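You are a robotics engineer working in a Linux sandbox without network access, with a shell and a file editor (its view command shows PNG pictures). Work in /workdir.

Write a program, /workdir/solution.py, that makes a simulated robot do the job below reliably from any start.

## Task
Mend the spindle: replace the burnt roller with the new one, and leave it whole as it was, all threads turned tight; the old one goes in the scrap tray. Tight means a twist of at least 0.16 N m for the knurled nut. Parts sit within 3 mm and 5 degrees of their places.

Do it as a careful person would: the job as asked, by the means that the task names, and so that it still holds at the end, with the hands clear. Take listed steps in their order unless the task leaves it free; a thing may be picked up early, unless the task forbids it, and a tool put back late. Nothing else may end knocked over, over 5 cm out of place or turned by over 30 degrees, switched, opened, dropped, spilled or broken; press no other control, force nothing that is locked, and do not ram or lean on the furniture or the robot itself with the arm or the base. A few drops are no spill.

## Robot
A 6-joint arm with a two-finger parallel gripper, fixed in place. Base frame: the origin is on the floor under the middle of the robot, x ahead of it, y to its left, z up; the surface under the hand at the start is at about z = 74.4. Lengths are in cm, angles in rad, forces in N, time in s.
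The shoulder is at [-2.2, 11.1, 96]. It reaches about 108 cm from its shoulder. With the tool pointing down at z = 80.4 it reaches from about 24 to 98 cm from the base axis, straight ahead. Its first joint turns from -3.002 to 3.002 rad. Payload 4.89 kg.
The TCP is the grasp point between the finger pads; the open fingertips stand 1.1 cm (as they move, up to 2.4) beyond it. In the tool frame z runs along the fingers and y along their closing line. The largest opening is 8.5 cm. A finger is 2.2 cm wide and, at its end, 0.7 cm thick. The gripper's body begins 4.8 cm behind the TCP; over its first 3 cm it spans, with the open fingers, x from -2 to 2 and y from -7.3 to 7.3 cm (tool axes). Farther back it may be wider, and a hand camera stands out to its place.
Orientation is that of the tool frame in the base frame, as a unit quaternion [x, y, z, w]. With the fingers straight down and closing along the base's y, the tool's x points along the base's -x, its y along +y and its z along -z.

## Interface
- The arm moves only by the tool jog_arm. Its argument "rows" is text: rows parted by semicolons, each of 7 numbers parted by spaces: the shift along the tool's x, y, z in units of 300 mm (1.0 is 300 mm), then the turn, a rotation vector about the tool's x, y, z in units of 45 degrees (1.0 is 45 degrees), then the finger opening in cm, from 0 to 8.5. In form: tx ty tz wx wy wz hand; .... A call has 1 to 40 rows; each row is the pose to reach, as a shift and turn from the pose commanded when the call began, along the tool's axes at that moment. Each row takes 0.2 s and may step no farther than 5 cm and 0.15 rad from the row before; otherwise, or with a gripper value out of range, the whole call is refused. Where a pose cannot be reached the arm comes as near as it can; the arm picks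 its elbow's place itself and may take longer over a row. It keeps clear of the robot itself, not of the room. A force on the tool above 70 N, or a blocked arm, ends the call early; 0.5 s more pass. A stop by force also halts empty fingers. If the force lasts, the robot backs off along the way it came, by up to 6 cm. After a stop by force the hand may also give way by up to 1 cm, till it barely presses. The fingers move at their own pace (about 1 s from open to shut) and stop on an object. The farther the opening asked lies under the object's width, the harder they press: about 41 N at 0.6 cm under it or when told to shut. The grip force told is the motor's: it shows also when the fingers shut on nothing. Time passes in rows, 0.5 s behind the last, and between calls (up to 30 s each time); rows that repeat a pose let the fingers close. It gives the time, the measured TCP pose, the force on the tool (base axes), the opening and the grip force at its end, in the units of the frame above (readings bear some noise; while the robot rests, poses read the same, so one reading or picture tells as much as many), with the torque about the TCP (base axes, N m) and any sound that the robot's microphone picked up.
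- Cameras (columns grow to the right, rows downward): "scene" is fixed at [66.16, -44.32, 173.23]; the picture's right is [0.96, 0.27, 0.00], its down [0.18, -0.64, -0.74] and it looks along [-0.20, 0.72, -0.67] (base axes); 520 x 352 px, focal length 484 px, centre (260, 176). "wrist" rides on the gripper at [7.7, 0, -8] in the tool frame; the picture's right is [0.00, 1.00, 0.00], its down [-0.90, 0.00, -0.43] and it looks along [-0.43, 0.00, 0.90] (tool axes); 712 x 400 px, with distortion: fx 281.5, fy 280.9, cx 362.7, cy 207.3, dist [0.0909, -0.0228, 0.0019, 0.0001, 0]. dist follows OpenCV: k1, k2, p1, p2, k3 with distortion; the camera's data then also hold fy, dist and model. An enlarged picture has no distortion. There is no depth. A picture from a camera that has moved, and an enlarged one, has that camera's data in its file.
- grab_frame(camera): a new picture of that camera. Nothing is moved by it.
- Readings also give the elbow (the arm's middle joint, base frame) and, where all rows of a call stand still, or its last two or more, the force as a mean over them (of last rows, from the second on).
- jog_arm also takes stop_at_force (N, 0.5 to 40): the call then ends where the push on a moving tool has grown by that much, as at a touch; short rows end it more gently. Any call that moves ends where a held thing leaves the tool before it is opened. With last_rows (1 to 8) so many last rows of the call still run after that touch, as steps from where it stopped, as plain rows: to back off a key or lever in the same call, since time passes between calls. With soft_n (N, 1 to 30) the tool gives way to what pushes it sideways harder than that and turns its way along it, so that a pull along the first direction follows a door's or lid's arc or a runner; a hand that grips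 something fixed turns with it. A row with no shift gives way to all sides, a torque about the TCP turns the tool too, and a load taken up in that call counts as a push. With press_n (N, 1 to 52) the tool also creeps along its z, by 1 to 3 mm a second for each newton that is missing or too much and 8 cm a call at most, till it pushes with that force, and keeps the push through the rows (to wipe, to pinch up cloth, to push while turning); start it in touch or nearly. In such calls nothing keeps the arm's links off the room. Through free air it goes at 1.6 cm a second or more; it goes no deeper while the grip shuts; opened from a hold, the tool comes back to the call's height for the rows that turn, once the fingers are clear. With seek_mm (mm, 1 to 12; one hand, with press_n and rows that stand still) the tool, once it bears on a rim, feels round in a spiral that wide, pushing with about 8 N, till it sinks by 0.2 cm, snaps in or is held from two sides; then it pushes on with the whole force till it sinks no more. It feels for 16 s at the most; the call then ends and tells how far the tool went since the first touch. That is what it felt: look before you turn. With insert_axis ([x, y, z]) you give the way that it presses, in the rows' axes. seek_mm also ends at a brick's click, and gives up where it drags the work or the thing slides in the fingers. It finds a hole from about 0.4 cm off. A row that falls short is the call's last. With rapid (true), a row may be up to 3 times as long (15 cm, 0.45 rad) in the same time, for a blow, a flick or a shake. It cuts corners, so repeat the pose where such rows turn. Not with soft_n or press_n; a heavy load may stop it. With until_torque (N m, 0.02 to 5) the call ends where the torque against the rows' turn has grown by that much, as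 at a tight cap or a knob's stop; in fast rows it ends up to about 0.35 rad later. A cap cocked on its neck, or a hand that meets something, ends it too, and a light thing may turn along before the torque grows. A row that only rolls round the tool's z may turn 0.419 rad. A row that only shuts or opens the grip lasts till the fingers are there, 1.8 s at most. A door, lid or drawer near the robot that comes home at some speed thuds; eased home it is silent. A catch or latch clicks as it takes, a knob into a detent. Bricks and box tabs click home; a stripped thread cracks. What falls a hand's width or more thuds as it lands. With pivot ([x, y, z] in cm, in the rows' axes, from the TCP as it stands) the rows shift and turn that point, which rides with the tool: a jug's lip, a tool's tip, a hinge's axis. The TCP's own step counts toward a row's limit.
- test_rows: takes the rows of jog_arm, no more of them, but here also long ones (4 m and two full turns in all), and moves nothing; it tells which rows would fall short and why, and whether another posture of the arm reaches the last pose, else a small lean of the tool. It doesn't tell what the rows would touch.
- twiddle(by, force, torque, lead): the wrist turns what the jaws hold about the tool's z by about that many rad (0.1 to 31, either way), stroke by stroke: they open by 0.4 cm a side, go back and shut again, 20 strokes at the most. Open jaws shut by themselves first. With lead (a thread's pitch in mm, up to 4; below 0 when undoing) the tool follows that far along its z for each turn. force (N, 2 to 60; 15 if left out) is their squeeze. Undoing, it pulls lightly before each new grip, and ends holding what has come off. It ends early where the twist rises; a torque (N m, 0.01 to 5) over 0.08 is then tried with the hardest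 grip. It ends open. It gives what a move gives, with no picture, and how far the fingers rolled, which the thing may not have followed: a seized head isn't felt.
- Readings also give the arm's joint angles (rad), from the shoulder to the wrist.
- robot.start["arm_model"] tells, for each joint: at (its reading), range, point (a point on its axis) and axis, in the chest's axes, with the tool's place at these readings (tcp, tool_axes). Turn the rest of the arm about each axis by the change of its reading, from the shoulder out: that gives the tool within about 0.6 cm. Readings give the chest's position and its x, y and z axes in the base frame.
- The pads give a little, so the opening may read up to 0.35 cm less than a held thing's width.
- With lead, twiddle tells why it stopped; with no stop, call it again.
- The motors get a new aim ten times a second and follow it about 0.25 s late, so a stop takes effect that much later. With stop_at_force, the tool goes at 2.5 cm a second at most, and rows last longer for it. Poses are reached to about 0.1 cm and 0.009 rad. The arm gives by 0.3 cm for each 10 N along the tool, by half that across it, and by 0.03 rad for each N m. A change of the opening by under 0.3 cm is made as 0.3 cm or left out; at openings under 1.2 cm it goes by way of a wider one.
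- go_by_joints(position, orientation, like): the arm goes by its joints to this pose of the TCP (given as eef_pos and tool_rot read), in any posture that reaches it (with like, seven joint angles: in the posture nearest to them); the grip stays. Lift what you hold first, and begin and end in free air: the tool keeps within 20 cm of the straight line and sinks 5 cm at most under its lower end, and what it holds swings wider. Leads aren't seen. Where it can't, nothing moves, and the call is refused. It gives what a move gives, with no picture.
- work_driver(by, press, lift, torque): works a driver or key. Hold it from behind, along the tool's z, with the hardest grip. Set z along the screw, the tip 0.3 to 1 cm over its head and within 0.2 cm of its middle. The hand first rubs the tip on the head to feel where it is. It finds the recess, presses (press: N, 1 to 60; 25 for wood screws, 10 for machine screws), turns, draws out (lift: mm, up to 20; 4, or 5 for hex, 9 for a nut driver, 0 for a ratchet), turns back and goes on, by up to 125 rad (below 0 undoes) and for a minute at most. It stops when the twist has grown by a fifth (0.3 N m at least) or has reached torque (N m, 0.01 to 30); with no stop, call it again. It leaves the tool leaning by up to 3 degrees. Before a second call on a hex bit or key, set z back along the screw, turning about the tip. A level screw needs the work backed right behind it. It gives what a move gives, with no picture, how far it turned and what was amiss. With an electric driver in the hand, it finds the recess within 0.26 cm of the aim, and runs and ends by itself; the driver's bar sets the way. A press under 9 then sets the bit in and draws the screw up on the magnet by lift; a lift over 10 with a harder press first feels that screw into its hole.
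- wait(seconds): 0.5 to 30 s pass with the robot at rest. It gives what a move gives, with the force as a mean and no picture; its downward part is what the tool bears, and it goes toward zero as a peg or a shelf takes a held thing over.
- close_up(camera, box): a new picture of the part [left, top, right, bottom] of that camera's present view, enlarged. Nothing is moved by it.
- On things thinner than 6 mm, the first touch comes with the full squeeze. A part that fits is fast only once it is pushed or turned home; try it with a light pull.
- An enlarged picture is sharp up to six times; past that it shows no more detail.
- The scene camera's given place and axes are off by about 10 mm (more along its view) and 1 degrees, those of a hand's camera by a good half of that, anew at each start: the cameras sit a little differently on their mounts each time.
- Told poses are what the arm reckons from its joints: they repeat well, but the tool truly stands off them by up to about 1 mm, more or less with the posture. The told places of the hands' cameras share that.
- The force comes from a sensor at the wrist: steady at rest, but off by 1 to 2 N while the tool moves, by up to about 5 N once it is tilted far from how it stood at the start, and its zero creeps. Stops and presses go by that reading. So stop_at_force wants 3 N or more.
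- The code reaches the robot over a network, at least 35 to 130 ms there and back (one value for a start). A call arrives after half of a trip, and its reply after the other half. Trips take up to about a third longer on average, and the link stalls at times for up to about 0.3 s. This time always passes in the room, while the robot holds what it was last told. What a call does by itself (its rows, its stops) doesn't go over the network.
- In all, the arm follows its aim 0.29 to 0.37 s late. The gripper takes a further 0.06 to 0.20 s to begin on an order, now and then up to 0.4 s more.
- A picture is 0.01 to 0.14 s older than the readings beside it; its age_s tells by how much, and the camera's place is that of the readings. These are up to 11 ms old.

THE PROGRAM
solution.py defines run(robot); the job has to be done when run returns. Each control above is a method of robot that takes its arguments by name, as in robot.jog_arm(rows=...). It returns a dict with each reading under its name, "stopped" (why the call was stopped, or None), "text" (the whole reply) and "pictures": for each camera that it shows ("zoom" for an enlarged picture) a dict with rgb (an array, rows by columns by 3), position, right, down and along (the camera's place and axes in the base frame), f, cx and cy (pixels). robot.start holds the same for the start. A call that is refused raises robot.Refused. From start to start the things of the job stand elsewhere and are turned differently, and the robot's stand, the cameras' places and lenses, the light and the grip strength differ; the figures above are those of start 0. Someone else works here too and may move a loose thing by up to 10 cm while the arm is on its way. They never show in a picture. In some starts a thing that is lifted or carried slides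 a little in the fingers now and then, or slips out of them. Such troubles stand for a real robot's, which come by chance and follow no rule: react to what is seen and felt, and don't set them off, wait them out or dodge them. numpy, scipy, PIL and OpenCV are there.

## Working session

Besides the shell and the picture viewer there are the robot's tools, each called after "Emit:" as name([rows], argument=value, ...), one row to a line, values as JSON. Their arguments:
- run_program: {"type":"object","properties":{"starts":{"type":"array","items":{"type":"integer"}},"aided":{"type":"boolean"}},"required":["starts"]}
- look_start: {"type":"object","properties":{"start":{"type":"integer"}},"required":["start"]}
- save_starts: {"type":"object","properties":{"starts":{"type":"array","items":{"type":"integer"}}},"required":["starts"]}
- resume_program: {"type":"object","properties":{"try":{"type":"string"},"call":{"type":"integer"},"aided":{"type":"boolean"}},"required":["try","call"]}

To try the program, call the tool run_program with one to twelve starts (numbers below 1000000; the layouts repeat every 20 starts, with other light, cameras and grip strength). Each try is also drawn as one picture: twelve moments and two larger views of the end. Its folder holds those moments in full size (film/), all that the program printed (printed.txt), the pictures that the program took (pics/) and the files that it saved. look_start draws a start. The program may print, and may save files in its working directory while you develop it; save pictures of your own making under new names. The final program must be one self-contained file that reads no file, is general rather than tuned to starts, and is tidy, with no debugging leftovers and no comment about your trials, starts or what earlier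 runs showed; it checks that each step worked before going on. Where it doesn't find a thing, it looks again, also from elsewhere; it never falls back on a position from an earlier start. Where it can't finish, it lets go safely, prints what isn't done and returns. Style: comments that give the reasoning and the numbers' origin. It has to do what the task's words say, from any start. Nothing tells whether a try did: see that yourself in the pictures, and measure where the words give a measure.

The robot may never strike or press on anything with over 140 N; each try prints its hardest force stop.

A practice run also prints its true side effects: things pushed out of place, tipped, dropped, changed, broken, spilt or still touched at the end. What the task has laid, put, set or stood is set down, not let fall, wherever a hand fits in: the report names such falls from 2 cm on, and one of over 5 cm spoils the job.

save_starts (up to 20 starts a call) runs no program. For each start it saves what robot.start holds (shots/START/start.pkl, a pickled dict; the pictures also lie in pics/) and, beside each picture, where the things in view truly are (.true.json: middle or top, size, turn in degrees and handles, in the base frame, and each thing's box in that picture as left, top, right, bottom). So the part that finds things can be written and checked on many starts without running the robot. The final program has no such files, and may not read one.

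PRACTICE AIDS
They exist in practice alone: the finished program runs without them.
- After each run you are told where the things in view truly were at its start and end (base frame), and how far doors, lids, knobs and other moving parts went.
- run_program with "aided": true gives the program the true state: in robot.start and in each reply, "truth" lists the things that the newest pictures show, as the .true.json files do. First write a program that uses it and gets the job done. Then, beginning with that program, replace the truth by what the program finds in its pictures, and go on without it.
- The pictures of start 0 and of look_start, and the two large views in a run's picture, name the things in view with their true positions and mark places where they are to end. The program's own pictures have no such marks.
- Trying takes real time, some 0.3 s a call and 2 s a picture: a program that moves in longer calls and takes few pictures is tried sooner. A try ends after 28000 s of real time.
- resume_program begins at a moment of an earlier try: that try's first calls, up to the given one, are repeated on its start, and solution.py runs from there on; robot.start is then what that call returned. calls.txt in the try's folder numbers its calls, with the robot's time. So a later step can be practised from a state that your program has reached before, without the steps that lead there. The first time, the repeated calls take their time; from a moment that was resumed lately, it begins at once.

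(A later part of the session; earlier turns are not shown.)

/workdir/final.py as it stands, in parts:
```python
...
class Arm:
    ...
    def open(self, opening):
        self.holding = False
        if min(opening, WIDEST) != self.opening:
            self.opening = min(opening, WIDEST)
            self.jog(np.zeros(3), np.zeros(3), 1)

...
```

```bash
cd /workdir && cat src/d_bench.py
```

```text
# ---------------------------------------------------------------------------- the work place

class Bench:
    """What is known of the work place, and the ways to look at it and to get about over it."""

    def __init__(self, robot):
        self.robot = robot
        self.arm = Arm(robot)
        self.camera = HandCamera(robot, self.arm)
        self.z, self.scale = BENCH_GUESS, 1.0
        self.axis = self.yaw = None     # the spindle's foot, and the way from the robot across it
        self.board = self.tray = None
        self.parts = PARTS
        self.loose = {}                 # for each part that lies about, where its top face was last seen

    def travel(self, place, yaw=None, lean=0.0, height=CARRY):
        """Goes straight up, and then across to that height over place; higher if the leaflet is in the way."""
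        arm, yaw = self.arm, self.yaw if yaw is None else yaw
        level = self.z + CARRY
        # Far leans are for the two ends only: on the way they would swing the wrist about.
        first, last = np.clip([arm.lean, lean], 0, 0.5)
        way = np.linspace([*arm.aim[:2], arm.yaw, first], [*place[:2], yaw, last], 9)
        if self.board and min(room_for_hand(self.board_points(), self.z, at(pose, level - 2), attitude(*pose[2:]),
                                            arm.opening) for pose in way) < 1:
            level = self.z + SURVEY
        if arm.aim[2] < level - 0.5:
            arm.move(at(arm.aim, level), step=3)
        if arm.lean != first:
            arm.move(arm.aim, lean=first)
        arm.move(at(place, max(level, self.z + height)), yaw, last, step=3, rest=1)
        if lean != last:
            arm.move(arm.aim, lean=lean)
        arm.trim()

    def beside(self, behind, left=0.0):
        """A point on the bench, counted from the spindle, and kept well within the arm's reach of 24 to 98."""
        place = self.axis + behind * heading(self.yaw) + left * heading(self.yaw + np.pi / 2)
        return at(place * np.clip(apart(place, UP), 35, 90) / apart(place, UP), self.z)

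    def feel(self, place, high, low, opening=1.4):
        """The height between high and low at which the fingertips meet something; or None.
        At the usual opening they pass the shaft with 0.2 to spare and land on any ring."""
        arm, tip = self.arm, fingertip(opening)
        if apart(arm.aim, place) > 0.5 or arm.lean:
            self.travel(place)
        arm.move(at(place, high + tip), step=2)
        arm.open(opening)
        arm.trim()
        for step in (0.3, 0.1):     # the second, slow touch also shows that the first was a real one
            if not arm.move(at(place, low + tip), step=step, guard=TOUCH):
                arm.move(at(place, high + tip), step=2)
                return None
            height = arm.place[2] - tip
            arm.rise(0.4)
        return height

    def survey(self):
        """Finds the spindle to about 1 cm, and the leaflet behind it."""
        def wide_views():
            yield View(self.robot.start['pictures']['scene'])
            for bearing in np.arctan2(self.arm.aim[1], self.arm.aim[0]) + np.array([0, -0.7, 0.7, -1.4]):
                self.travel(55 * heading(bearing), bearing, height=SURVEY + 5)
                yield self.camera.frame()
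                yield View(self.robot.grab_frame(camera='scene')['pictures']['scene'])

        for wide in wide_views():
            found = find_spindle(wide, self.z)
            if found:
                self.travel(*found, height=SURVEY)
                view = self.camera.frame()
                found = find_spindle(view, self.z, around=found[0])
            if found:
                self.axis, self.yaw = found
                self.board = find_board(view, *found)
                return
        raise Unfinished("the spindle can't be found")

    def measure(self):
        """Gauges the bench and the spindle's size, then calibrates the camera and finds the shaft's axis."""
        arm = self.arm
        bench = self.feel(self.bare_spot(), self.z + 3.5, self.z - 3.5)
        top = bench and self.feel(self.axis, bench + 17, bench + 12)
        if top is None:
            raise Unfinished("the bench or the nut isn't where it was seen")
        self.z = bench
        self.rescale((top - bench - 0.15) / (PARTS[0].foot + PARTS[0].height))  # the nut may be 0 to 0.3 loose
        nut, top = self.parts[0], at(self.axis, top)
        arm.open(2 * nut.radius + 2.5)
        # Far and near, to both sides, and turned round: that tells the mount's shift from its turn.
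        sightings, scatter = [], np.inf
        for behind, left, up, turn in ((0, 0, 12, 0), (0, 6, 6, 0), (0, -6, 6, 0), (5, 0, 6, 0), (0, 0, 4, 0),
                                       (0, 0, 4, 2.1), (0, 0, 4, -2.1), (0, 0, 1.2, 0)):
            place = top + behind * heading(self.yaw) + left * heading(self.yaw + np.pi / 2) + up * UP
            arm.spin((arm.joints[0] + turn if turn else self.yaw) - arm.yaw)
            arm.move(place, step=3, rest=1)
            view = self.camera.close_up(top, nut.radius + 1.8)
            bore = measure_bore(view, nut, top, 1.8)
            if bore:
                sightings.append((view.picture, bore[1]))
                top, scatter = self.camera.calibrate(sightings, top)
        if len(sightings) < 6 or scatter > 0.12:
            raise Unfinished("the nut's bore can't be made out")
        self.axis = at(top, self.z)
        arm.open(WIDEST)
        self.travel(self.beside(4), height=SURVEY)
        self.board = find_board(self.camera.frame(), self.axis, self.yaw) or self.board

    def rescale(self, scale):
        self.scale, self.parts = scale, [part.scaled(scale) for part in PARTS]

    def board_points(self):
        middle, yaw = self.board
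        up_the_board = BOARD_TOP * (UP + np.tan(BOARD_LEAN) * heading(yaw))
        ridge = np.r_[np.linspace(0 * UP, up_the_board, 20), np.linspace(up_the_board, BOARD_DEPTH * heading(yaw), 20)]
        along = np.linspace(-0.5, 0.5, 30)[:, None, None] * BOARD_WIDTH * heading(yaw + np.pi / 2)
        return (at(middle, self.z) + ridge + along).reshape(-1, 3)

    def obstacles(self, but, at_spindle):
        """Points on everything that the hand has to keep clear of. At the spindle, its holds see to the stack."""
        points = [rectangle(self.axis + top * UP, self.yaw, depth, width, 16)
                  for depth, width, top in np.multiply((PLATE, LUGS, HOUSING), self.scale)]
        if not at_spindle:
            points += [self.axis + z * UP + circle(6) * SHAFT_RADIUS for z in np.arange(5, 15) * self.scale]
        for part in self.parts:
            top = self.loose.get(part.name, self.axis + (part.foot + part.height) * UP)
            if part.name != but.name and (part.name in self.loose or not at_spindle):
                points += [top - start * UP + circle(16) * radius for radius, start, _ in part.drums]
        if self.tray:
            points.append(rectangle(*self.tray, 20))
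        if self.board:
            points.append(self.board_points())
        return np.concatenate(points)

    def screened(self, view, point):
        """Whether what shows at that point is really on the spindle, or drawn on the leaflet."""
        sight = view.slide(point, self.z + np.arange(0, BOARD_TOP, 0.25)[:, None])
        heights = sight[:, 2] - self.z
        if ((apart(sight, self.axis) < 1.5) & (heights < 16)).any():
            return True
        if not self.board:
            return False
        behind, along, _ = Rotation.from_euler('z', -self.board[1]).apply(sight - self.board[0]).T
        return ((behind > heights * np.tan(BOARD_LEAN)) & (abs(along) < BOARD_WIDTH / 2 + 2)).any()

    def take_stock(self, view):
        """Notes where the loose parts that stand upright are in a picture, and returns those."""
        matches = [(score, part.name, top) for part in self.parts if part.name in self.loose
                   for score, top in spot_upright(view, part, at(self.arm.place, self.z + part.height), 28)
                   if not self.screened(view, top)]
        seen = {}
        for _, name, top in sorted(matches, key=lambda match: -match[0]):
            if name not in seen and all(apart(top, other) > 1.5 for other in seen.values()):
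                seen[name] = view.slide(top, top[2] + self.floor_at(top) - self.z)
        self.loose.update(seen)
        return seen

    def in_tray(self, place):
        return bool(self.tray) and within(place, *self.tray)

    def floor_at(self, place):
        if within(place, self.axis, self.yaw, *np.multiply(PLATE[:2], self.scale)):
            return self.z + PLATE[2] * self.scale
        return self.z + TRAY_FLOOR * self.in_tray(place)

    def look_round(self, first, height):
        """Takes the hand from lookout to lookout, beginning over the place first."""
        if first is not None:
            self.travel(first, height=height)
            yield
        for behind, left in ((-14, 0), (4, 0), (-3, 22), (-22, 22), (-32, 0), (-22, -22), (-3, -22)):
            self.travel(self.beside(behind, left), height=max(height, LOOK))
            yield

    def find(self, part, closely=False):
        """The middle of a loose part's top face, and its axis. A part that seems to stand upright
        is taken to do so, unless closely is set."""
        dismissed = []
        for _ in self.look_round(self.loose.setdefault(part.name, self.beside(-8)), CARRY):
            self.arm.open(WIDEST)
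            view = self.camera.frame()
            others = self.take_stock(view)
            places = [others.pop(part.name)] if part.name in others else []
            if places and not closely:
                return places[0], UP
            places += spot_fallen(view, part, at(self.arm.place, self.z), lambda place: self.screened(view, place)
                                  or any(apart(place, other) < 1.5 for other in others.values()))
            for place in places[:4]:
                if all(apart(place, other) > 1.5 for other in [*dismissed, *others.values()]):
                    pose = self.inspect(part, place)
                    if pose:
                        self.loose[part.name] = pose[0]
                        return pose
                    dismissed.append(place)
        raise Unfinished(f"the {part.name} can't be found")

    def inspect(self, part, place):
        """Looks at a place from above and from both sides. Returns the part's pose there, or None."""
        views = []
        for behind, left in ((4, 0), (-1, 10), (-1, -10)):
            self.travel(place + behind * heading(self.yaw) + left * heading(self.yaw + np.pi / 2))
            views.append(self.camera.close_up(place, part.widest + 3.5))
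        score, top, axis = fit_pose(views, part, place, self.z)
        if score < 0.5:
            return None
        if axis[2] < 0 and not part.disc:   # a plain ring is the same either way up
            top, axis = top - part.height * axis, -axis
        return top, np.sign(axis[2]) * UP if abs(axis[2]) > np.cos(0.14) else axis

    def find_tray(self):
        """Locates the tray from right above it, where it shows whole."""
        for _ in self.look_round(self.tray and self.tray[0], SURVEY):
            for _ in range(3):
                tray = find_tray(self.camera.frame(), at(self.arm.place, self.z))
                if not tray:
                    break
                self.tray = tray
                if apart(tray[0], self.arm.place) < 4:
                    return tray[0]
                self.travel(tray[0], height=SURVEY)
        raise Unfinished("the scrap tray can't be found")

    def bare_spot(self):
        """A place on the bench with room for the open hand round it, near the spindle but not under the
        hand when that works there."""
        for _ in self.look_round(self.beside(-17), CARRY):
            grid, room = bare_bench(self.camera.frame(), at(self.arm.place, self.z))
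            distance = apart(grid, self.axis)
            usable = (room > 5.5) & (distance > 16) & (distance < 32) & ((grid - self.axis) @ heading(self.yaw) < 0)
            if usable.any():
                merit = np.minimum(room, 7.5) - 0.25 * distance - 0.05 * apart(grid, self.arm.place)
                return grid[usable][merit[usable].argmax()]
        raise Unfinished('there is no free place on the bench')
```

```bash
cd /workdir && cat src/e_job.py
```

```text
# ---------------------------------------------------------------------------- the job

class Hold:
    """A way to grip a part whose top faces along axis: across it, or by its two faces."""

    def __init__(self, part, axis, yaw, lean, by_faces=False):
        self.part, self.yaw, self.lean = part, yaw, lean
        self.upright = upright = axis[2] == 1
        radius, start, end = part.drums[0 if upright else -1]
        middle = (start + end) / 2
        self.width = end - start if by_faces else 2 * radius
        self.gap = self.width + 1.5
        # The pads go as far past the drum's middle as leaves 0.3 under their lowest corner. In a leaning
        # hand that middle lies toward this corner, which lets them go deeper.
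        free = (middle if upright else part.drop(axis) - middle * axis[2]) - 0.3
        aside = 0.7 * np.sin(lean)
        depth = min((free - (PAD_HALF - abs(aside)) * abs(np.sin(lean))) / np.cos(lean), 1.0)
        in_hand = attitude(yaw, lean).inv().apply(axis)
        self.hang = np.array([-aside, 0, fingertip(self.width) - depth]) + middle * in_hand     # TCP to top face
        # Leaning the hand turns the part toward upright; it settles by itself from what tilt is left.
        # The camera reaches the bench at a lean of about -0.9 and the gripper's body at 1.2, or a
        # little later with a wide disc on edge under the fingers.
        tilt = np.arctan2(axis @ heading(yaw), axis[2])
        if tilt > (2.5 if part.disc else 1.2):
            tilt -= 2 * np.pi if part.disc else np.pi
        self.end_lean = lean if upright or by_faces else np.clip(lean - tilt, -0.75, 1.25 if part.disc else 1.1)
        end_axis = UP if upright else attitude(yaw, self.end_lean).apply(in_hand)
        self.drop = part.drop(end_axis)
        end_tilt = np.arccos(np.clip(end_axis[2] if part.disc else abs(end_axis[2]), -1, 1))
        self.rights_it = end_tilt < (1.25 if part.disc else 0.8)    # 0.1 short of where it would topple
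        self.fit_for_shaft = upright and lean == part.lean

    def place(self, top):
        """The TCP's place for taking the part up."""
        return top - attitude(self.yaw, self.lean).apply(self.hang)

    def carrying(self, place, z, yaw):
        """The TCP's place that brings the part's lowest point to the height z over place."""
        return at(place, z + self.drop) - attitude(yaw, self.end_lean).apply(self.hang)


def yaws_at(place):
    """Yaws all round, as far as the wrist turns there."""
    return np.arctan2(place[1], place[0]) + np.arange(-2.6, 2.3, 0.13)


def holds_for(part, top, axis):
    if abs(axis[2]) == 1:
        leans = (0.0, 0.44) if axis[2] > 0 else (0.0, 0.44, -0.75)
        return [Hold(part, axis, yaw, lean) for yaw in yaws_at(top) for lean in leans]
    middle = yaws_at(top).mean()
    yaws = nearest_angle(np.arctan2(axis[1], axis[0]) + np.arange(4) * np.pi / 2, middle)
    return [Hold(part, axis, yaw, lean, by_faces=quarter % 2) for quarter, yaw in enumerate(yaws)
            for lean in (0.0, -0.44, 0.44, -0.75)
            if abs(yaw - middle) < 2.7 and (quarter % 2 == 0 or abs(axis[2]) < 0.35)]


class Job(Bench):
    """The repair itself."""

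    def __init__(self, robot):
        super().__init__(robot)
        self.hold = None    # the latest grip
        self.shaft_top = None
        self.to_do = ['take the burnt roller off', 'fit the new roller', 'put the other rings back',
                      'tighten the nut', 'leave the burnt roller in the scrap tray']

    def mend(self):
        self.survey()
        self.measure()
        self.find(self.parts[-1])   # nothing is taken apart unless the spare and the tray are there
        self.find_tray()
        self.take_off(self.parts[0])
        self.gauge_shaft()
        nut, *rings, burnt, new = self.parts
        for part in (*rings, burnt):
            self.take_off(part)
        self.to_do.pop(0)
        for group in ([new], rings[::-1], [nut]):
            for part in group:
                self.put_on(part)
            self.to_do.pop(0)
        self.check_scrap(burnt)
        self.to_do.pop(0)

    def gauge_shaft(self):
        """With the nut off, the pulley's top gives the exact scale, and the shaft's end can be felt."""
        top = self.on_shaft(self.parts[1])
        self.shaft_top = top and self.feel(self.axis, top + 3, top + 0.5, opening=0.0)
        if self.shaft_top is None:
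            raise Unfinished("the pulley or the shaft's end can't be felt")
        self.rescale((top - self.z) / (PARTS[1].foot + PARTS[1].height))

    def on_shaft(self, part):
        """The height of the part's top face if it is uppermost on the shaft, or None."""
        return self.feel(self.axis, self.z + 14.4 * self.scale + 2, self.z + part.foot + part.height - 0.4)

    # -- holding

    def choose(self, part, options):
        """The best of (cost, place, yaw, lean, opening) that the arm reaches: its index, and its room.
        Room up to 0.6 outweighs any cost; more is merely nice."""
        points = self.obstacles(but=part, at_spindle=apart(options[0][1], self.axis) < 2)
        rooms = np.array([room_for_hand(points, self.z, place, attitude(yaw, lean), opening)
                          for _, place, yaw, lean, opening in options])
        costs = [cost + 0.2 * abs(yaw - self.yaw) for cost, _, yaw, _, _ in options]
        for index in np.argsort(costs - 10 * np.minimum(rooms, 0.6) - np.minimum(rooms, 1.5))[:25]:
            _, place, yaw, lean, _ = options[index]
            if rooms[index] < -1.0:
                break
            if self.arm.reaches(at(place, self.z + CARRY + 2), yaw, lean) and self.arm.reaches(place, yaw, lean):
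                return index, rooms[index]
        raise Unfinished(f'there is no room for the hand at the {part.name}')

    def approach(self, holds, top):
        """Takes the hand to over a part, turned for the best of these holds, and returns that."""
        index, room = self.choose(holds[0].part, [
            (2 * (not hold.fit_for_shaft) + 2 * (not hold.rights_it) + abs(hold.lean),
             hold.place(top), hold.yaw, hold.lean, hold.gap) for hold in holds])
        hold = holds[index]
        hold.gap -= np.clip(0.6 - 2 * room, 0, 0.9)     # in a tight spot the jaws open less
        self.travel(hold.place(top), hold.yaw, hold.lean)
        self.arm.open(hold.gap)
        return hold

    def sight(self, part, top, reach):
        bore = measure_bore(self.camera.close_up(top, part.widest + reach), part, top, reach)
        return bore[0] if bore else None

    def grip(self, hold, top):
        """Lowers the open hand round a part and grips it. Tells whether it is held."""
        arm, place, self.hold = self.arm, hold.place(top), hold
        blocked = arm.move(place + hold.part.height * UP, step=0.5, guard=TOUCH + 2)
        if not blocked:
            arm.trim()
            arm.move(place, step=0.4, guard=TOUCH + 2)
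        if arm.place[2] < place[2] + 0.4 and arm.close_on(hold.width):
            hold.hang = arm.turn.inv().apply(top - arm.place) * (1, 0, 1)   # the jaws centre it between them
            return True
        arm.open(hold.gap)
        return False

    def pick(self, part, fallen):
        """Takes a loose part up. It may be moved meanwhile, so it is looked at again from close by."""
        arm = self.arm
        for attempt in range(TRIES):
            top, axis = self.find(part, closely=fallen or attempt > 0)
            hold = self.approach(holds_for(part, top, axis), top)
            arm.move(hold.place(top) + 5 * UP, step=2, rest=1)  # still higher than the tray's rim or any part
            if hold.fit_for_shaft:
                seen = self.sight(part, top, 1.5)
                if seen is None and attempt < 2:
                    continue
                top = top if seen is None else seen
            if not self.grip(hold, top):
                continue
            if hold.fit_for_shaft:      # the jaws may have nudged it
                seen = self.sight(part, top, 0.8)
                hold.fit_for_shaft = seen is not None and apart(seen, top) < 0.3
                hold.hang = arm.turn.inv().apply((top if seen is None else seen) - arm.place)
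            return
        raise Unfinished(f"the {part.name} can't be picked up")

    def carrying(self, place, z):
        return self.hold.carrying(place, z, self.arm.yaw)

    def foot_height(self):
        return (self.arm.place + self.arm.turn.apply(self.hold.hang))[2] - self.hold.drop

    def carry_over(self, place, z):
        """Carries the held part to over place, with the hand turned to have room when it stands at z."""
        hold, yaws = self.hold, yaws_at(place)
        index, _ = self.choose(hold.part, [(0, hold.carrying(place, z, yaw), yaw, hold.end_lean, hold.gap)
                                           for yaw in yaws])
        self.travel(hold.carrying(place, z, yaws[index]), yaws[index], hold.end_lean)

    def check_hold(self):
        """Looks whether an upright part has slid down in the fingers, and allows for that.
        Tells whether it still sits well enough to go on."""
        arm, part = self.arm, self.hold.part
        top = arm.place + arm.turn.apply(self.hold.hang)
        view = self.camera.close_up(top, part.widest + 1.0)
        for guess in (0.0, 0.5, 1.0):
            bore = measure_bore(view, part, top - guess * UP, 0.5)
            if bore:
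                sight = view.slide(bore[0], top[2] - np.arange(0, 1.6, 0.01)[:, None])
                slid = sight[apart(sight, top).argmin()]
                now = slid if slid[2] < top[2] - 0.15 else sight[0]     # less may as well be a sideways shift
                self.hold.hang = arm.turn.inv().apply(now - arm.place)
                return bool(apart(now, top) < 0.15)
        return False

    def set_down(self, place, floor):
        """Lowers the held part until it stands, and lets go. Tells whether it did."""
        arm, hold = self.arm, self.hold
        arm.move(self.carrying(place, floor + 5), step=2)
        landed = (arm.move(self.carrying(place, floor + 1.2), step=0.4, guard=TOUCH)
                  or arm.move(self.carrying(place, floor - 0.8), step=0.15, guard=TOUCH))
        if hold.lean != hold.end_lean:      # it may pivot in the fingers, or they may land first
            landed = self.foot_height() < floor + 2
        elif landed and self.foot_height() > floor + 0.9:   # either it has slid, or something is in the way
            self.check_hold()
            landed = self.foot_height() < floor + 0.9
        if landed:
            arm.open(hold.width + 1.5)
            self.loose[hold.part.name] = at(place, floor + hold.part.height)
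        return bool(landed)

    def put_aside(self):
        """Stands the held part on the bench, or in the tray if it is the burnt roller, held upright."""
        hold = self.hold
        for _ in range(TRIES):
            place = self.find_tray() if hold.part.name == BURNT and hold.upright else self.bare_spot()
            self.carry_over(place, self.floor_at(place))
            if self.set_down(place, self.floor_at(place)):
                return
        raise Unfinished(f"the {hold.part.name} can't be set down")

    def after_drop(self, part):
        """Lets a fallen part come to rest. The search for it will begin under the hand."""
        self.loose[part.name] = at(self.arm.place, self.z + part.height)
        self.robot.wait(seconds=2)
        self.arm.open(self.hold.gap)

    # -- taking apart

    def take_off(self, part):
        for _ in range(TRIES):
            try:
                top = self.on_shaft(part)
                if top is None:
                    self.pick(part, fallen=True)
                elif not self.lift_off(part, top):
                    continue
                self.put_aside()
                if self.hold.upright:
                    return
            except Dropped:
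                self.after_drop(part)
        raise Unfinished(f"the {part.name} doesn't come off")

    def lift_off(self, part, top):
        """Draws the uppermost part off the shaft. Tells whether it is in the hand."""
        arm, top = self.arm, at(self.axis, top)
        hold = self.approach([Hold(part, UP, yaw, part.lean) for yaw in yaws_at(top)], top)
        arm.move(hold.place(top) + part.height * UP, step=1.5)
        if not self.grip(hold, top):
            return False
        if part.name == NUT:
            self.unscrew()
        # A ring that binds is let go and gripped anew, not forced.
        if arm.move(self.carrying(self.axis, self.z + 12.6 * self.scale + 2.5), step=0.5, guard=20):
            arm.open(hold.gap)
            return False
        self.loose[part.name] = at(self.axis, self.z)
        return True

    def regrip_nut(self, wrist):
        """Lets the nut go, winds the wrist to that angle and grips again."""
        arm = self.arm
        arm.open(self.hold.width + 1.0)
        arm.spin(arm.joints[-1] - wrist)
        if not arm.close_on(self.hold.width):
            raise Dropped()

    def nut_is_free(self):
        """A light pull tells whether the thread holds the nut. If it does, the hand goes back."""
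        start = self.arm.aim
        if self.arm.rise(0.6, step=0.12, guard=TOUCH):
            self.arm.move(start)
            return False
        return True

    def unscrew(self):
        for _ in range(18):     # 18 strokes of 0.9 turns undo 2 cm, more than the nut is high
            self.regrip_nut(WRIST_REACH)
            self.arm.spin(2 * WRIST_REACH, PITCH)
            if self.nut_is_free():
                return
        self.arm.open(self.hold.width + 1.0)
        raise Unfinished("the nut doesn't come undone")

    # -- putting together

    def put_on(self, part):
        """Fits a part, and feels that it sits at its height: the job allows 0.3."""
        top = None
        for attempt in range(TRIES + 2):
            try:
                if top is None:
                    self.pick(part, fallen=attempt > 0)
                    if not (self.hold.fit_for_shaft and self.fit()):
                        self.put_aside()    # where it can be gripped better
                        continue
                elif self.lift_off(part, top):      # it has stuck on the way down
                    self.put_aside()
            except Dropped:
                self.after_drop(part)
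            top = self.on_shaft(part)
            if top is not None and top < self.z + part.foot + part.height + 0.2:
                del self.loose[part.name]
                return
        raise Unfinished(f"the {part.name} doesn't go on")

    def fit(self):
        """Puts the held part on the shaft and lets go; or tells that it failed, with the part lifted clear."""
        arm, part = self.arm, self.hold.part
        self.carry_over(self.axis, self.z + part.foot)
        arm.move(self.carrying(self.axis, self.shaft_top + 1.8), step=1, rest=1)
        arm.trim()
        if not self.check_hold():
            return False
        # The nut sinks 0.3 before its thread begins. A ring is on once it is past the shoulder where
        # the thread ends, just under the pulley's top.
        goal = self.shaft_top - 0.15 if part.name == NUT else self.z + self.parts[0].foot - 0.5
        if self.lower_over_shaft(goal) and (part.name != NUT or self.screw_home()):
            arm.open(self.hold.width + 1.5)
            return True
        arm.move(self.carrying(self.axis, self.shaft_top + 2), step=0.5, guard=20)
        return False

    def lower_over_shaft(self, goal):
        """Lowers the part as far as it goes. The bores have under 0.1 of play: where it catches above
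        goal, it is lifted off and tried a little to the side, since dragging would tilt it."""
        arm, seat = self.arm, self.z + self.hold.part.foot
        middle, lowest = self.axis, None
        offsets = np.r_[[0 * UP], 0.08 * circle(6), 0.16 * circle(9), 0.26 * circle(12)]
        count = 0
        while count < len(offsets):
            place = middle + offsets[count]
            arm.move(self.carrying(place, min(self.foot_height() + 0.3, self.shaft_top + 1.3)), step=0.3)
            landed = arm.move(self.carrying(place, seat - 0.5), step=0.2, guard=TOUCH)
            if landed and self.foot_height() < goal:
                return True
            if lowest is None or self.foot_height() < lowest - 0.5:     # past the shaft's end: search on from here
                middle, lowest, count = place, self.foot_height(), 0
            count += 1
        return False

    def screw_home(self):
        """Runs the nut down its thread and tightens it. Tells whether the thread took it."""
        arm, seat = self.arm, self.z + self.hold.part.foot
        arm.rise(-0.1)      # about 3 N, to start the thread
        arm.spin(arm.joints[-1] - WRIST_REACH, PITCH, until_torque=0.12)
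        if self.nut_is_free():
            return False
        for _ in range(18):
            self.regrip_nut(-WRIST_REACH)
            # Slowly over the last turns, as a stop comes 0.3 s late.
            rate = 0.4 if self.foot_height() > seat + 0.35 else 0.15
            if arm.spin(-2 * WRIST_REACH, PITCH, rate, until_torque=0.12) and self.tighten():
                return True
        arm.open(self.hold.width + 1.0)
        raise Unfinished("the nut doesn't get tight")

    def steady_twist(self):
        readings = []
        for _ in range(4):
            self.arm.spin(0.0)
            readings.append(self.arm.twist)
        return np.mean(readings)

    def tighten(self):
        """Turns the nut on in small steps until the twist is TIGHT. Tells whether it got there."""
        arm = self.arm
        arm.open(self.hold.width + 1.0)
        arm.spin(arm.joints[-1] + 1.0)
        zero = self.steady_twist()
        self.regrip_nut(-1.0)
        for _ in range(40):
            arm.spin(-0.03)
            if arm.twist - zero > TIGHT and self.steady_twist() - zero > TIGHT:
                return True
        return False

    # -- finishing

    def check_scrap(self, burnt):
        for _ in range(TRIES):
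            self.find_tray()
            if self.in_tray(self.find(burnt)[0]):
                return
            try:
                self.pick(burnt, fallen=True)
                self.put_aside()
            except Dropped:
                self.after_drop(burnt)
        raise Unfinished("the burnt roller doesn't stay in the tray")

    def withdraw(self):
        """Leaves the hand empty and high over the bench."""
        arm = self.arm
        with suppress(Dropped):
            if arm.holding:
                arm.move(at(arm.aim, self.z), step=0.4, guard=TOUCH)
                arm.open(self.hold.width + 1.5)
        arm.move(at(arm.aim, max(arm.aim[2], self.z + SURVEY)), step=3)


def run(robot):
    job = Job(robot)
    try:
        job.mend()
        print('The spindle is mended, its nut is tight, and the burnt roller is in the scrap tray.')
    except (Unfinished, robot.Refused) as trouble:
        print(f'Stopped, as {trouble}. Not done: {"; ".join(job.to_do)}.')
    with suppress(Unfinished, robot.Refused):
        job.withdraw()
```

```bash
cd /workdir && cat dev.py; echo ------; cat dev_drop.py; echo ------; cat lg.sh ed.py build.sh; ls runs | tail -20
```

```text
# ======== development logging (not part of the final program)
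import pickle as _pk, traceback as _tb
np.set_printoptions(precision=2, suppress=True, linewidth=250)
_S = dict(n=0, t=0, truth={}, depth=0, pics=[], ev=[], job=None, torque=0)
def _fmt(x):
    if isinstance(x, View): return ''
    if isinstance(x, Hold): return 'Hold' + _fmt([x.yaw, x.lean, x.end_lean, x.width, x.rights_it])
    if isinstance(x, Part): return x.name
    if isinstance(x, (float, np.floating)): return '%.2f' % x
    if isinstance(x, (tuple, list)): return '(' + ' '.join(map(_fmt, x)) + ')'
    if isinstance(x, dict): return '{' + ' '.join(k + _fmt(v) for k, v in x.items()) + '}'
    return str(x)
class _Spy:
    def __init__(s, r): s.r = r; s.start = r.start; s.Refused = r.Refused; s.note(r.start)
    def note(s, r):
        for t in r.get('truth') or []:
            if 'centre' in t: _S['truth'][t['name']] = t
    def __getattr__(s, name):
        def call(**k):
            r = getattr(s.r, name)(**k); _S['n'] += 1; s.note(r)
            if 'eef_pos' in r:
                _S['t'] = r['time']
                extra = [l[:150] for l in r['text'].split('\n') if not l.startswith(('time', 'eef_pos', 'tool_rot', 'force:', 'wrist_torque', 'grip_', 'joint', 'elbow', 'chest', 'mean force'))]
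                print('   .', _S['n'], r['time'], r['eef_pos'], 'q6', r['joint angles'][-1], 'F', r['force'], 'T', r['wrist_torque'], 'w', r['grip_width'], r['grip_force'], *extra)
            for key, p in (r.get('pictures') or {}).items():
                j = _S['job']
                _S['pics'].append(dict(n=_S['n'], key=key, pic={**p, 'rgb': cv2.imencode('.png', p['rgb'])[1]}, fix=j.camera.fix, truth=r.get('truth'), place=j.arm.place, quat=j.arm.turn.as_quat(), z=j.z, scale=j.scale, axis=j.axis, yaw=j.yaw, board=j.board, tray=j.tray, width=j.arm.width))
                print('   p', _S['n'], key)
            return r
        return call
def _wrap(cls, name, show=True):
    f = getattr(cls, name, None)
    if f is None: return
    def g(self, *a, **k):
        print('#' + ' ' * _S['depth'], _S['n'], name, _fmt(a) if show else ''); _S['depth'] += 1
        n0 = _S['n']
        try: r = f(self, *a, **k)
        finally: _S['depth'] -= 1
        part = a[0] if a and isinstance(a[0], Part) else getattr(getattr(self, 'hold', None), 'part', None)
        t = _S['truth'].get(part.name) if part else None
        if r is not None: print('#' + ' ' * _S['depth'], _S['n'], name, '->', _fmt(r), *(['TRUE', t['centre'], t['foot_top_z'], t['tilt']] if t and name in ('sight', 'find', 'inspect', 'on_shaft', 'check_hold') else []), *(['hang', self.hold.hang] if name in ('check_hold', 'grip') else []))
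        short = part.name.split()[0][:5] if part else ''
        if name in ('after_drop', 'stand_up', 'turn_over'): _S['ev'].append(f'{name}:{short}@{n0}')
        if r is False and name != 'nut_is_free' or (r is None and name == 'sight'): _S['ev'].append(f'no-{name}:{short}@{n0}')
        if name == 'lower_over_shaft' and _S['n'] - n0 > 4: _S['ev'].append(f'pecks{(_S["n"] - n0) // 2}:{short}@{n0}')
        if name == 'find' and _S['n'] - n0 > 6: _S['ev'].append(f'search{_S["n"] - n0}:{short}@{n0}')
        if name == 'steady_twist': _S['torque'] = (r, _S['torque'] and _S['torque'][0])
        if name == 'calibrate': _S['scatter'] = r[1]
        return r
    setattr(cls, name, g)
for _n in 'survey measure feel take_stock find find_tray bare_spot gauge_shaft on_shaft inspect sight grip pick check_hold set_down put_aside after_drop take_off lift_off nut_is_free unscrew put_on fit lower_over_shaft screw_home steady_twist tighten check_scrap rescale stand_up turn_over'.split(): _wrap(Job, _n)
_wrap(Job, 'approach', False); _wrap(Job, 'choose', False)
_fp = fit_pose
def fit_pose(*a):
    r = _fp(*a); print('#', _S['n'], 'fit_pose', _fmt(r)); return r
_wrap(HandCamera, 'calibrate', False)
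_init = Job.__init__
def _ji(self, robot): _S['job'] = self; _init(self, robot)
Job.__init__ = _ji
_run = run
def run(robot):
    try: _run(_Spy(robot))
    except Exception: print(_tb.format_exc()); _S['ev'].append('CRASH ' + _tb.format_exc()[-300:])
    j = _S['job']; _pk.dump(_S['pics'], open('data.pkl', 'wb'))
    print('# STATE', _fmt([j.z, j.scale, j.axis, j.yaw, j.board, j.tray, j.shaft_top]))
    print(' ' * 2500)
    print('SUMMARY calls', _S['n'], 't', _S['t'], 'todo', len(j.to_do), 'twist', _fmt(_S['torque']), 'scatter %.3f' % _S.get('scatter', -1), *_S['ev'])
------

# ---- development: practise righting parts that were let fall on purpose
def _mend(self):
    self.survey(); self.measure(); self.find(self.parts[-1]); self.find_tray()
    self.take_off(self.parts[0]); self.gauge_shaft()
    for p in self.parts[1:4]: self.take_off(p)
    rng = np.random.default_rng(int(self.axis[0] * 1000) + SEED)
    lost = set()
    for k in ORDER:
        p = self.parts[k]
        if k in lost: continue
        try:
            for i in range(4):
                self.pick(p, fallen=i > 0)
                if self.hold.upright: break
                self.put_aside()
            a = rng.uniform(-1.2, 1.2); r = rng.choice([1.5, 3, 4.5, 6.5, 12])
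            if k == 3 and rng.random() < 0.7: r = rng.uniform(1.2, 2.2)
            self.travel(self.beside(-r * np.cos(a), r * np.sin(a)), self.yaw + rng.uniform(-1, 1), rng.choice([0, 0.5, 1.1]))
            self.arm.open(7); self.after_drop(p); self.robot.grab_frame(camera='scene')
            t = _S['truth'][p.name]; _S['ev'].append(f"[{t['tilt']},{apart(t['centre'], self.axis):.0f}cm]")
            for i in range(4):
                top, axis = self.find(p, closely=True)
                if axis[2] == 1 and apart(top, self.axis) > 12: break
                self.pick(p, fallen=True); self.put_aside()
            _S['ev'].append(f'ok{i}')
        except Dropped: self.after_drop(p)
        except Unfinished as e:
            print('# FAIL', e); _S['ev'].append(f'FAIL@{_S["n"]} {e}'); lost.add(k); self.withdraw()
Job.mend = _mend
SEED, ORDER = 0, [5, 0, 1, 2, 3, 5, 0, 1, 2, 3]
------
#!/bin/bash
# lg.sh RUN from to [all]
awk -v a=$2 -v b=$3 -v all=$4 '{n=$2+0} (n>=a && n<=b && (all!="" || $1=="#")) || ($1!="#" && $1!="." && $1!="p" && NF>0)' runs/*$1/printed.txt | sed 's/: the force on the tool changed.*tool got//; s/  */ /g; s/, / /g' | cut -c1-230
def sub(p,a,b,new):
    s=open(p).read(); i=s.index(a); j=s.index(b,i) if b else len(s); open(p,'w').write(s[:i]+new+s[j:])
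def rep(p,a,b):
    s=open(p).read(); assert a in s,a; open(p,'w').write(s.replace(a,b))
A,B,C,D,E='src/a_head.py','src/b_arm.py','src/c_vision.py','src/d_bench.py','src/e_job.py'
#!/bin/bash
cd /workdir; cat src/[a-y]_*.py > final.py; cp final.py solution.py
for f in "$@"; do cat $f >> solution.py; done
python3 -c "import ast;ast.parse(open('/workdir/solution.py').read())"
005_start4
006_start4
007_start4
008_start4
009_start100
009_start101
009_start107
009_start109
009_start116
009_start118
010_start120
011_start121
011_start122
011_start123
011_start124
012_start120
013_start125
013_start126
014_start125
014_start126
```

```bash
cd /workdir && ./lg.sh 014_start126 105 125 all | cut -c1-260
```

```text
 . 105 173.4 [56.84 53.77 90.38] q6 -2.85 F [-0.3 -0.1 0.2] T [0.02 -0.02 0.0] w 4.33 0.0
 . 106 177.2 [56.83 53.78 90.37] q6 2.852 F [0.1 -0.2 -0.1] T [0.05 0.02 0.01] w 4.33 0.0
 . 107 179.5 [56.84 53.77 90.38] q6 2.852 F [0.6 -0.2 -0.3] T [0.03 0.06 0.0] w 3.21 36.9
 . 108 183.3 [56.85 53.77 90.5] q6 -2.847 F [0.3 0.0 0.1] T [0.04 0.03 -0.03] w 3.21 36.2
# 108 nut_is_free ()
 . 109 184.7 [56.85 53.77 90.5] q6 -2.847 F [-0.1 -0.5 -1.0] T [0.05 0.03 -0.02] w 3.21 36.4 stopped in row 4
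 . 110 185.7 [56.85 53.77 90.5] q6 -2.847 F [0.2 -0.5 -0.1] T [0.07 0.03 -0.04] w 3.21 37.1
# 110 nut_is_free -> False
 . 111 186.9 [56.85 53.77 90.51] q6 -2.847 F [0.0 -0.1 -0.2] T [0.03 0.0 0.01] w 4.24 0.0
 . 112 190.6 [56.84 53.78 90.48] q6 2.848 F [0.6 -0.1 -0.3] T [0.01 0.09 -0.01] w 4.24 0.0
 . 113 192.9 [56.84 53.77 90.48] q6 2.85 F [0.1 -0.6 -0.3] T [0.11 0.03 -0.01] w 3.23 36.4
 . 114 196.7 [56.82 53.77 90.55] q6 -2.854 F [0.6 0.1 -1.0] T [0.0 0.04 0.02] w 3.23 37.1
# 114 nut_is_free ()
 . 115 198.5 [56.8 53.76 91.18] q6 -2.854 F [0.2 -0.2 -1.7] T [0.05 0.03 -0.01] w 3.23 37.1
# 115 nut_is_free -> True
 . 116 199.7 [56.81 53.76 91.97] q6 -2.854 F [-0.3 0.1 -1.3] T [0.0 -0.03 0.01] w 3.23 36.5
# 116 lift_off -> True
# 116 put_aside ()
# 116 bare_spot ()
 . 117 200.6 [56.81 53.77 94.54] q6 -2.854 F [0.1 -0.1 -1.2] T [0.04 0.0 -0.02] w 3.23 36.6
 . 118 203.4 [51.73 46.97 94.53] q6 -1.618 F [0.2 0.2 -1.0] T [0.0 0.03 0.01] w 3.23 36.4
 . 119 206.2 [46.63 40.18 94.57] q6 -0.382 F [0.2 0.5 -0.4] T [-0.06 0.03 0.0] w 2.48 0.3 heard: thud stopped in row 11: the held thing left the tool; the commanded pose is now the measured one
# 119 after_drop (knurled nut)
 . 120 208.8 [46.63 40.18 94.57] q6 -0.382 F [0.1 0.6 0.1] T [-0.08 0.03 0.0] w 2.44 0.1 heard: thud thud thud thud
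 . 121 210.2 [46.63 40.18 94.57] q6 -0.382 F [0.2 0.4 0.1] T [-0.05 0.04 0.01] w 4.76 0.0
# 121 on_shaft (knurled nut)
# 121 feel ([56.83 53.79 74.55] 90.70 88.30)
 . 122 212.3 [56.78 53.82 94.6] q6 -0.293 F [-0.5 -0.4 -0.5] T [0.06 -0.07 0.01] w 4.76 0.1
 . 123 213.3 [56.79 53.78 93.15] q6 -0.293 F [0.3 0.2 0.4] T [-0.01 0.05 0.02] w 4.76 0.1
 . 124 214.9 [56.79 53.78 93.14] q6 -0.293 F [0.3 0.2 0.3] T [-0.02 0.04 0.01] w 1.44 0.1
 . 125 217.5 [56.85 53.8 90.66] q6 -0.293 F [0.0 0.3 0.1] T [-0.03 0.01 0.01] w 1.44 0.1
Stopped as there is no room for the hand at the knurled nut. Not done: take the burnt roller off; fit the new roller; put the other rings back; tighten the nut; leave the burnt roller in the scrap tray.
SUMMARY calls 196 t 285.7 todo 5 twist 0 scatter 0.020 after_drop:knurl@119 search32:knurl@126 no-grip:knurl@167 search12:knurl@171
```

```bash
cd /workdir && ls runs/014_start125 runs/014_start125/film | head -40; cat mont.py; ls shots | head -30; ls shots/3 shots/3/pics; python3 - <<'E'
import json,glob
for f in sorted(glob.glob('shots/3/pics/*scene*.true.json')):
    d=json.load(open(f))
    for t in (d if isinstance(d,list) else d.get('things',d)): print(t)
E
```

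```text
runs/014_start125:
calls.txt
data.pkl
film
film.png
pics
printed.txt
solution.py

runs/014_start125/film:
00_0s.png
01_46s.png
02_92s.png
03_151s.png
04_244s.png
05_375s.png
06_508s.png
07_616s.png
08_709s.png
09_843s.png
10_1037s.png
11_1250s.png
import sys,cv2,numpy as np
# mont.py out cols scale files...
out=sys.argv[1]; cols=int(sys.argv[2]); sc=float(sys.argv[3]); fs=sys.argv[4:]
ims=[cv2.imread(f) for f in fs]
ims=[cv2.resize(i,None,fx=sc,fy=sc,interpolation=cv2.INTER_AREA if sc<1 else cv2.INTER_CUBIC) for i in ims]
h=max(i.shape[0] for i in ims); w=max(i.shape[1] for i in ims)
rows=(len(ims)+cols-1)//cols
M=np.zeros((rows*h,cols*w,3),np.uint8)
for k,(i,f) in enumerate(zip(ims,fs)):
    p=f.split('/'); cv2.putText(i,(p[1] if len(p)>2 else '')+' '+p[-1][:-4],(3,14),0,0.45,(0,0,255),1)
    M[k//cols*h:k//cols*h+i.shape[0],k%cols*w:k%cols*w+i.shape[1]]=i
cv2.imwrite(out,M)
0
1
10
11
12
13
14
15
16
17
18
19
2
3
4
5
6
7
8
9
shots/3:
pics
start.pkl

shots/3/pics:
000_scene.json
000_scene.png
000_scene.true.json
000_wrist.json
000_wrist.png
000_wrist.true.json
{'name': 'new roller', 'centre': [38.9, 39.6, 75.8], 'size': [4.8, 4.8, 2.7], 'yaw': 160.0, 'tilt': 0, 'foot_top_z': [74.4, 77.1], 'box': [281, 259, 301, 281]}
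{'name': 'guide flange', 'centre': [60.7, 41.9, 82.7], 'size': [5.2, 5.2, 1.5], 'yaw': -41.0, 'tilt': 0, 'foot_top_z': [81.9, 83.5], 'box': [244, 192, 263, 205]}
{'name': 'brass spacer', 'centre': [60.7, 41.9, 84.3], 'size': [2.1, 2.1, 1.5], 'yaw': -41.0, 'tilt': 0, 'foot_top_z': [83.5, 85.0]}
{'name': 'toothed pulley', 'centre': [60.7, 41.9, 85.8], 'size': [3.7, 3.7, 1.5], 'yaw': -41.0, 'tilt': 0, 'foot_top_z': [85.0, 86.6], 'box': [246, 183, 261, 194]}
{'name': 'knurled nut', 'centre': [60.7, 41.9, 87.5], 'size': [3.2, 3.2, 1.7], 'yaw': 84.0, 'tilt': 0, 'foot_top_z': [86.7, 88.4], 'box': [247, 176, 259, 188]}
{'name': 'burnt roller', 'centre': [60.7, 41.9, 80.6], 'size': [4.8, 4.8, 2.7], 'yaw': -41.0, 'tilt': 0, 'foot_top_z': [79.2, 81.9], 'box': [245, 201, 263, 211]}
{'name': 'scrap tray', 'top': [82.0, 27.4, 74.7], 'size': [12.9, 10.6], 'yaw': -67.0}
```

```bash
cd /workdir && python3 mont.py v/sc.png 3 1.2 shots/{0,1,2,5,6,9}/pics/*scene.png && ls v/sc.png
```

```text
v/sc.png
```

View /workdir/v/sc.png

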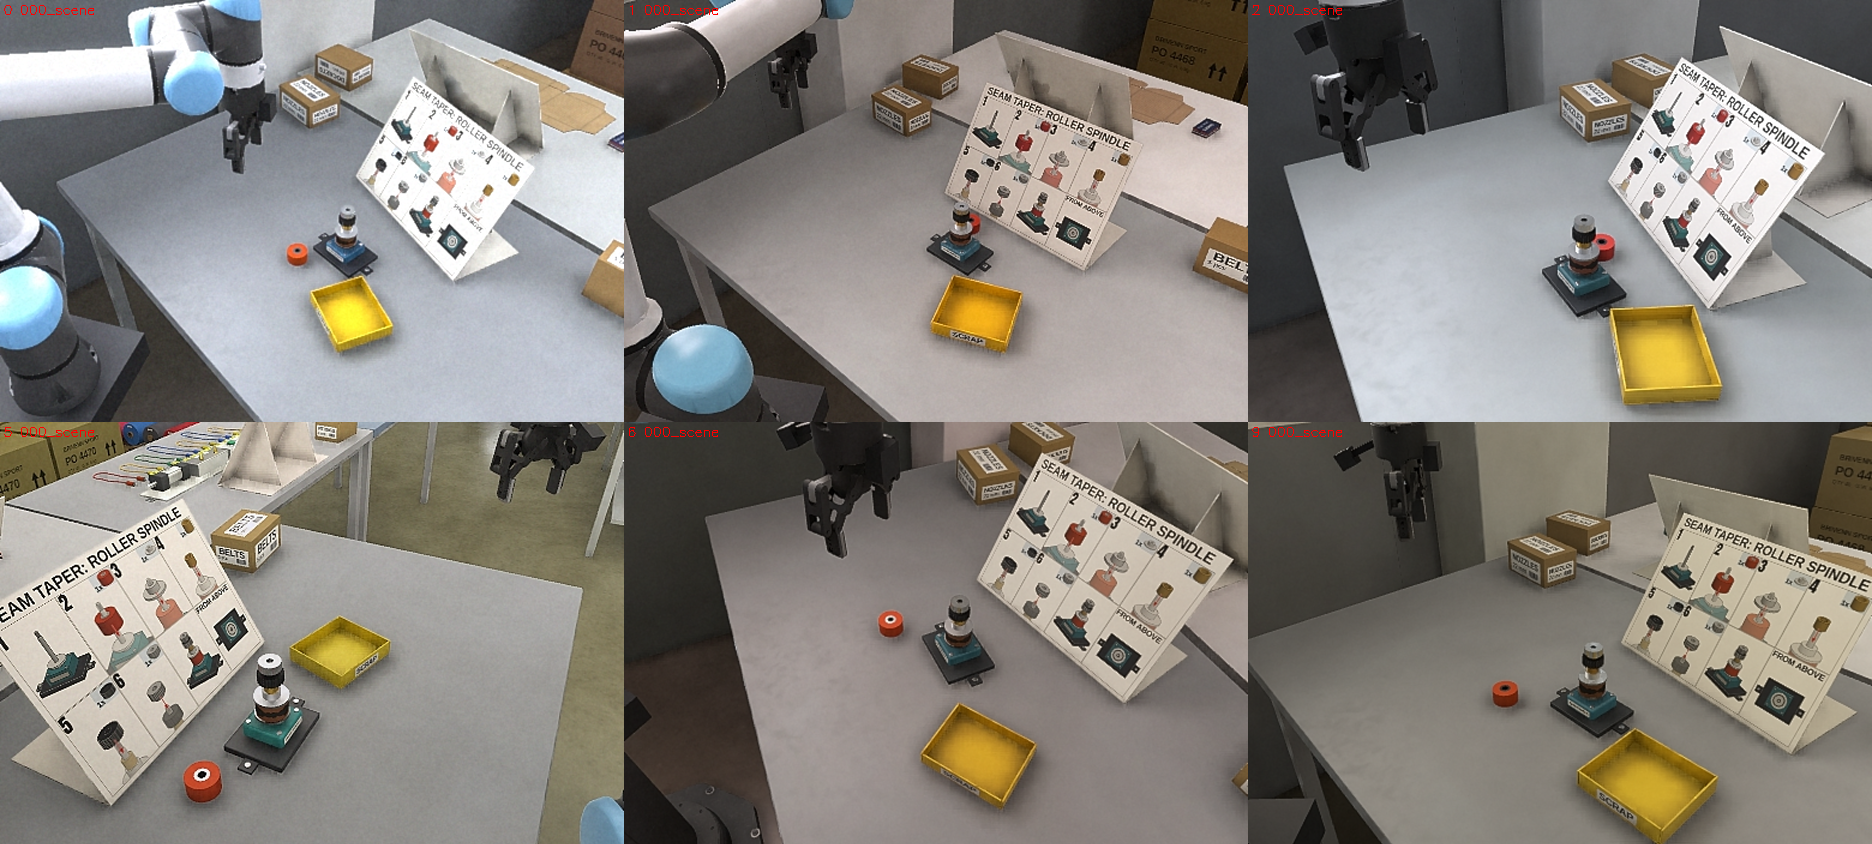

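```bash
cd /workdir && ./lg.sh 014_start125 583 602 all | cut -c1-240; tail -1 runs/014_start125/printed.txt | cut -c1-900; grep STATE runs/014_start125/printed.txt
```

```text
 . 583 815.2 [66.62 10.64 94.94] q6 -0.798 F [0.1 0.2 0.4] T [0.01 0.0 0.01] w 8.51 0.0
 p 584 wrist
# 584 take_stock ()
# 584 take_stock -> {brass spacer[48.38 26. 76.5 ] new roller[50.3 17.12 77.7 ] guide flange[69.86 2.6 76.5 ]}
# 584 inspect (toothed pulley [67.34 10.85 76.82])
 . 585 817.6 [70.29 13.57 94.89] q6 -0.749 F [0.4 0.1 0.4] T [0.02 0.06 0.02] w 8.51 0.0
 p 586 zoom
 . 587 819.4 [59.76 17.54 94.88] q6 -0.675 F [-0.2 0.3 0.1] T [0.0 -0.01 0.01] w 8.51 0.0
 p 588 zoom
 . 589 821.8 [73.48 2.8 94.89] q6 -0.909 F [0.1 0.4 0.5] T [-0.02 0.03 0.01] w 8.51 0.0
 p 590 zoom
# 590 fit_pose (0.66 [66.62 10.59 76.85] [-0.91 -0.41 0. ])
# 590 inspect -> ([66.62 10.59 76.85] [-0.91 -0.41 0. ]) TRUE [67.3 10.9 76.7] [74.0 79.4] 90
# 590 find -> ([66.62 10.59 76.85] [-0.91 -0.41 0. ]) TRUE [67.3 10.9 76.7] [74.0 79.4] 90
# 590 approach 
# 590 choose 
# 592 choose -> (9 -0.06)
 . 593 824.1 [67.1 10.8 94.93] q6 -0.456 F [0.4 -0.1 0.3] T [0.07 0.05 0.04] w 8.51 0.1
 . 594 825.6 [67.12 10.83 94.93] q6 -0.503 F [1.2 0.5 0.7] T [-0.09 0.21 0.04] w 8.51 0.0
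 . 595 827.1 [67.12 10.83 94.92] q6 -0.503 F [0.7 0.3 1.0] T [-0.05 0.17 0.04] w 4.64 0.0
# 595 approach -> Hold(0.42 -0.44 1.10 3.85 True)
 . 596 829.2 [67.16 10.84 83.05] q6 -0.503 F [0.5 -0.1 1.1] T [0.01 0.13 0.05] w 4.64 0.1
# 596 grip (Hold(0.42 -0.44 1.10 3.85 True) [66.62 10.59 76.85])
 . 597 831.3 [67.16 10.84 79.79] q6 -0.503 F [0.6 0.1 3.4] T [0.04 0.13 0.04] w 4.64 0.0
 . 598 832.4 [67.14 10.83 79.77] q6 -0.503 F [0.9 -0.5 2.0] T [0.05 0.17 0.08] w 4.64 0.1 stopped in row 3
# 598 grip -> False hang [1.02 0. 0.89]
# 598 find (toothed pulley)
 . 599 834.3 [67.16 10.82 94.9] q6 -0.503 F [0.9 0.5 1.1] T [-0.06 0.17 0.02] w 4.64 0.0
 . 600 835.9 [67.16 10.8 94.89] q6 -0.457 F [0.3 0.0 0.1] T [0.04 0.04 0.01] w 4.64 0.0
 . 601 837.4 [66.61 10.54 94.9] q6 -0.799 F [0.7 0.5 0.2] T [-0.05 0.1 0.03] w 4.64 0.0
 . 602 838.9 [66.61 10.53 94.9] q6 -0.798 F [0.3 0.3 0.4] T [-0.01 0.05 0.03] w 8.51 0.2
The spindle is mended its nut is tight and the burnt roller is in the scrap tray.
SUMMARY calls 913 t 1249.6 todo 5 twist 0 scatter 0.050 search8:new@46 after_drop:new@240 [0,13cm] search9:new@243 ok0 after_drop:knurl@268 [180,109cm] search68:knurl@271 search8:knurl@339 no-grip:knurl@353 search17:knurl@355 no-g
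SUMMARY calls 913 t 1249.6 todo 5 twist 0 scatter 0.050 search8:new@46 after_drop:new@240 [0,13cm] search9:new@243 ok0 after_drop:knurl@268 [180,109cm] search68:knurl@271 search8:knurl@339 no-grip:knurl@353 search17:knurl@355 no-grip:knurl@378 FAIL@380 the arm was stopped: stopped in row 3: the held thing left the tool; the commanded pose is now the measured one after_drop:tooth@399 [0,27cm] search18:tooth@402 ok0 after_drop:brass@436 [0,13cm] search10:brass@439 ok0 after_drop:guide@465 [0,31cm] search18:guide@468 ok0 after_drop:new@502 [90,20cm] search10:new@505 search8:new@515 search11:new@542 ok1 after_drop:tooth@569 [90,22cm] search10:tooth@572 search8:tooth@582 no-grip:tooth@596 search11:tooth@598 no-grip:tooth@615 search11:tooth@617 no-grip:tooth@634 search11:tooth@636 no-grip:tooth@653 search11:tooth@655 no-grip:tooth@672 search11:tooth@674 no-grip:tooth@691 FAIL@693 the toothed p
# STATE (74.89 1.00 [59.56 31.92 74.89] 0.75 ([68.65 41.64 74.89] 0.72) ([73.62 13.94 77.89] 0.43 6.36 7.19) 88.84)
```

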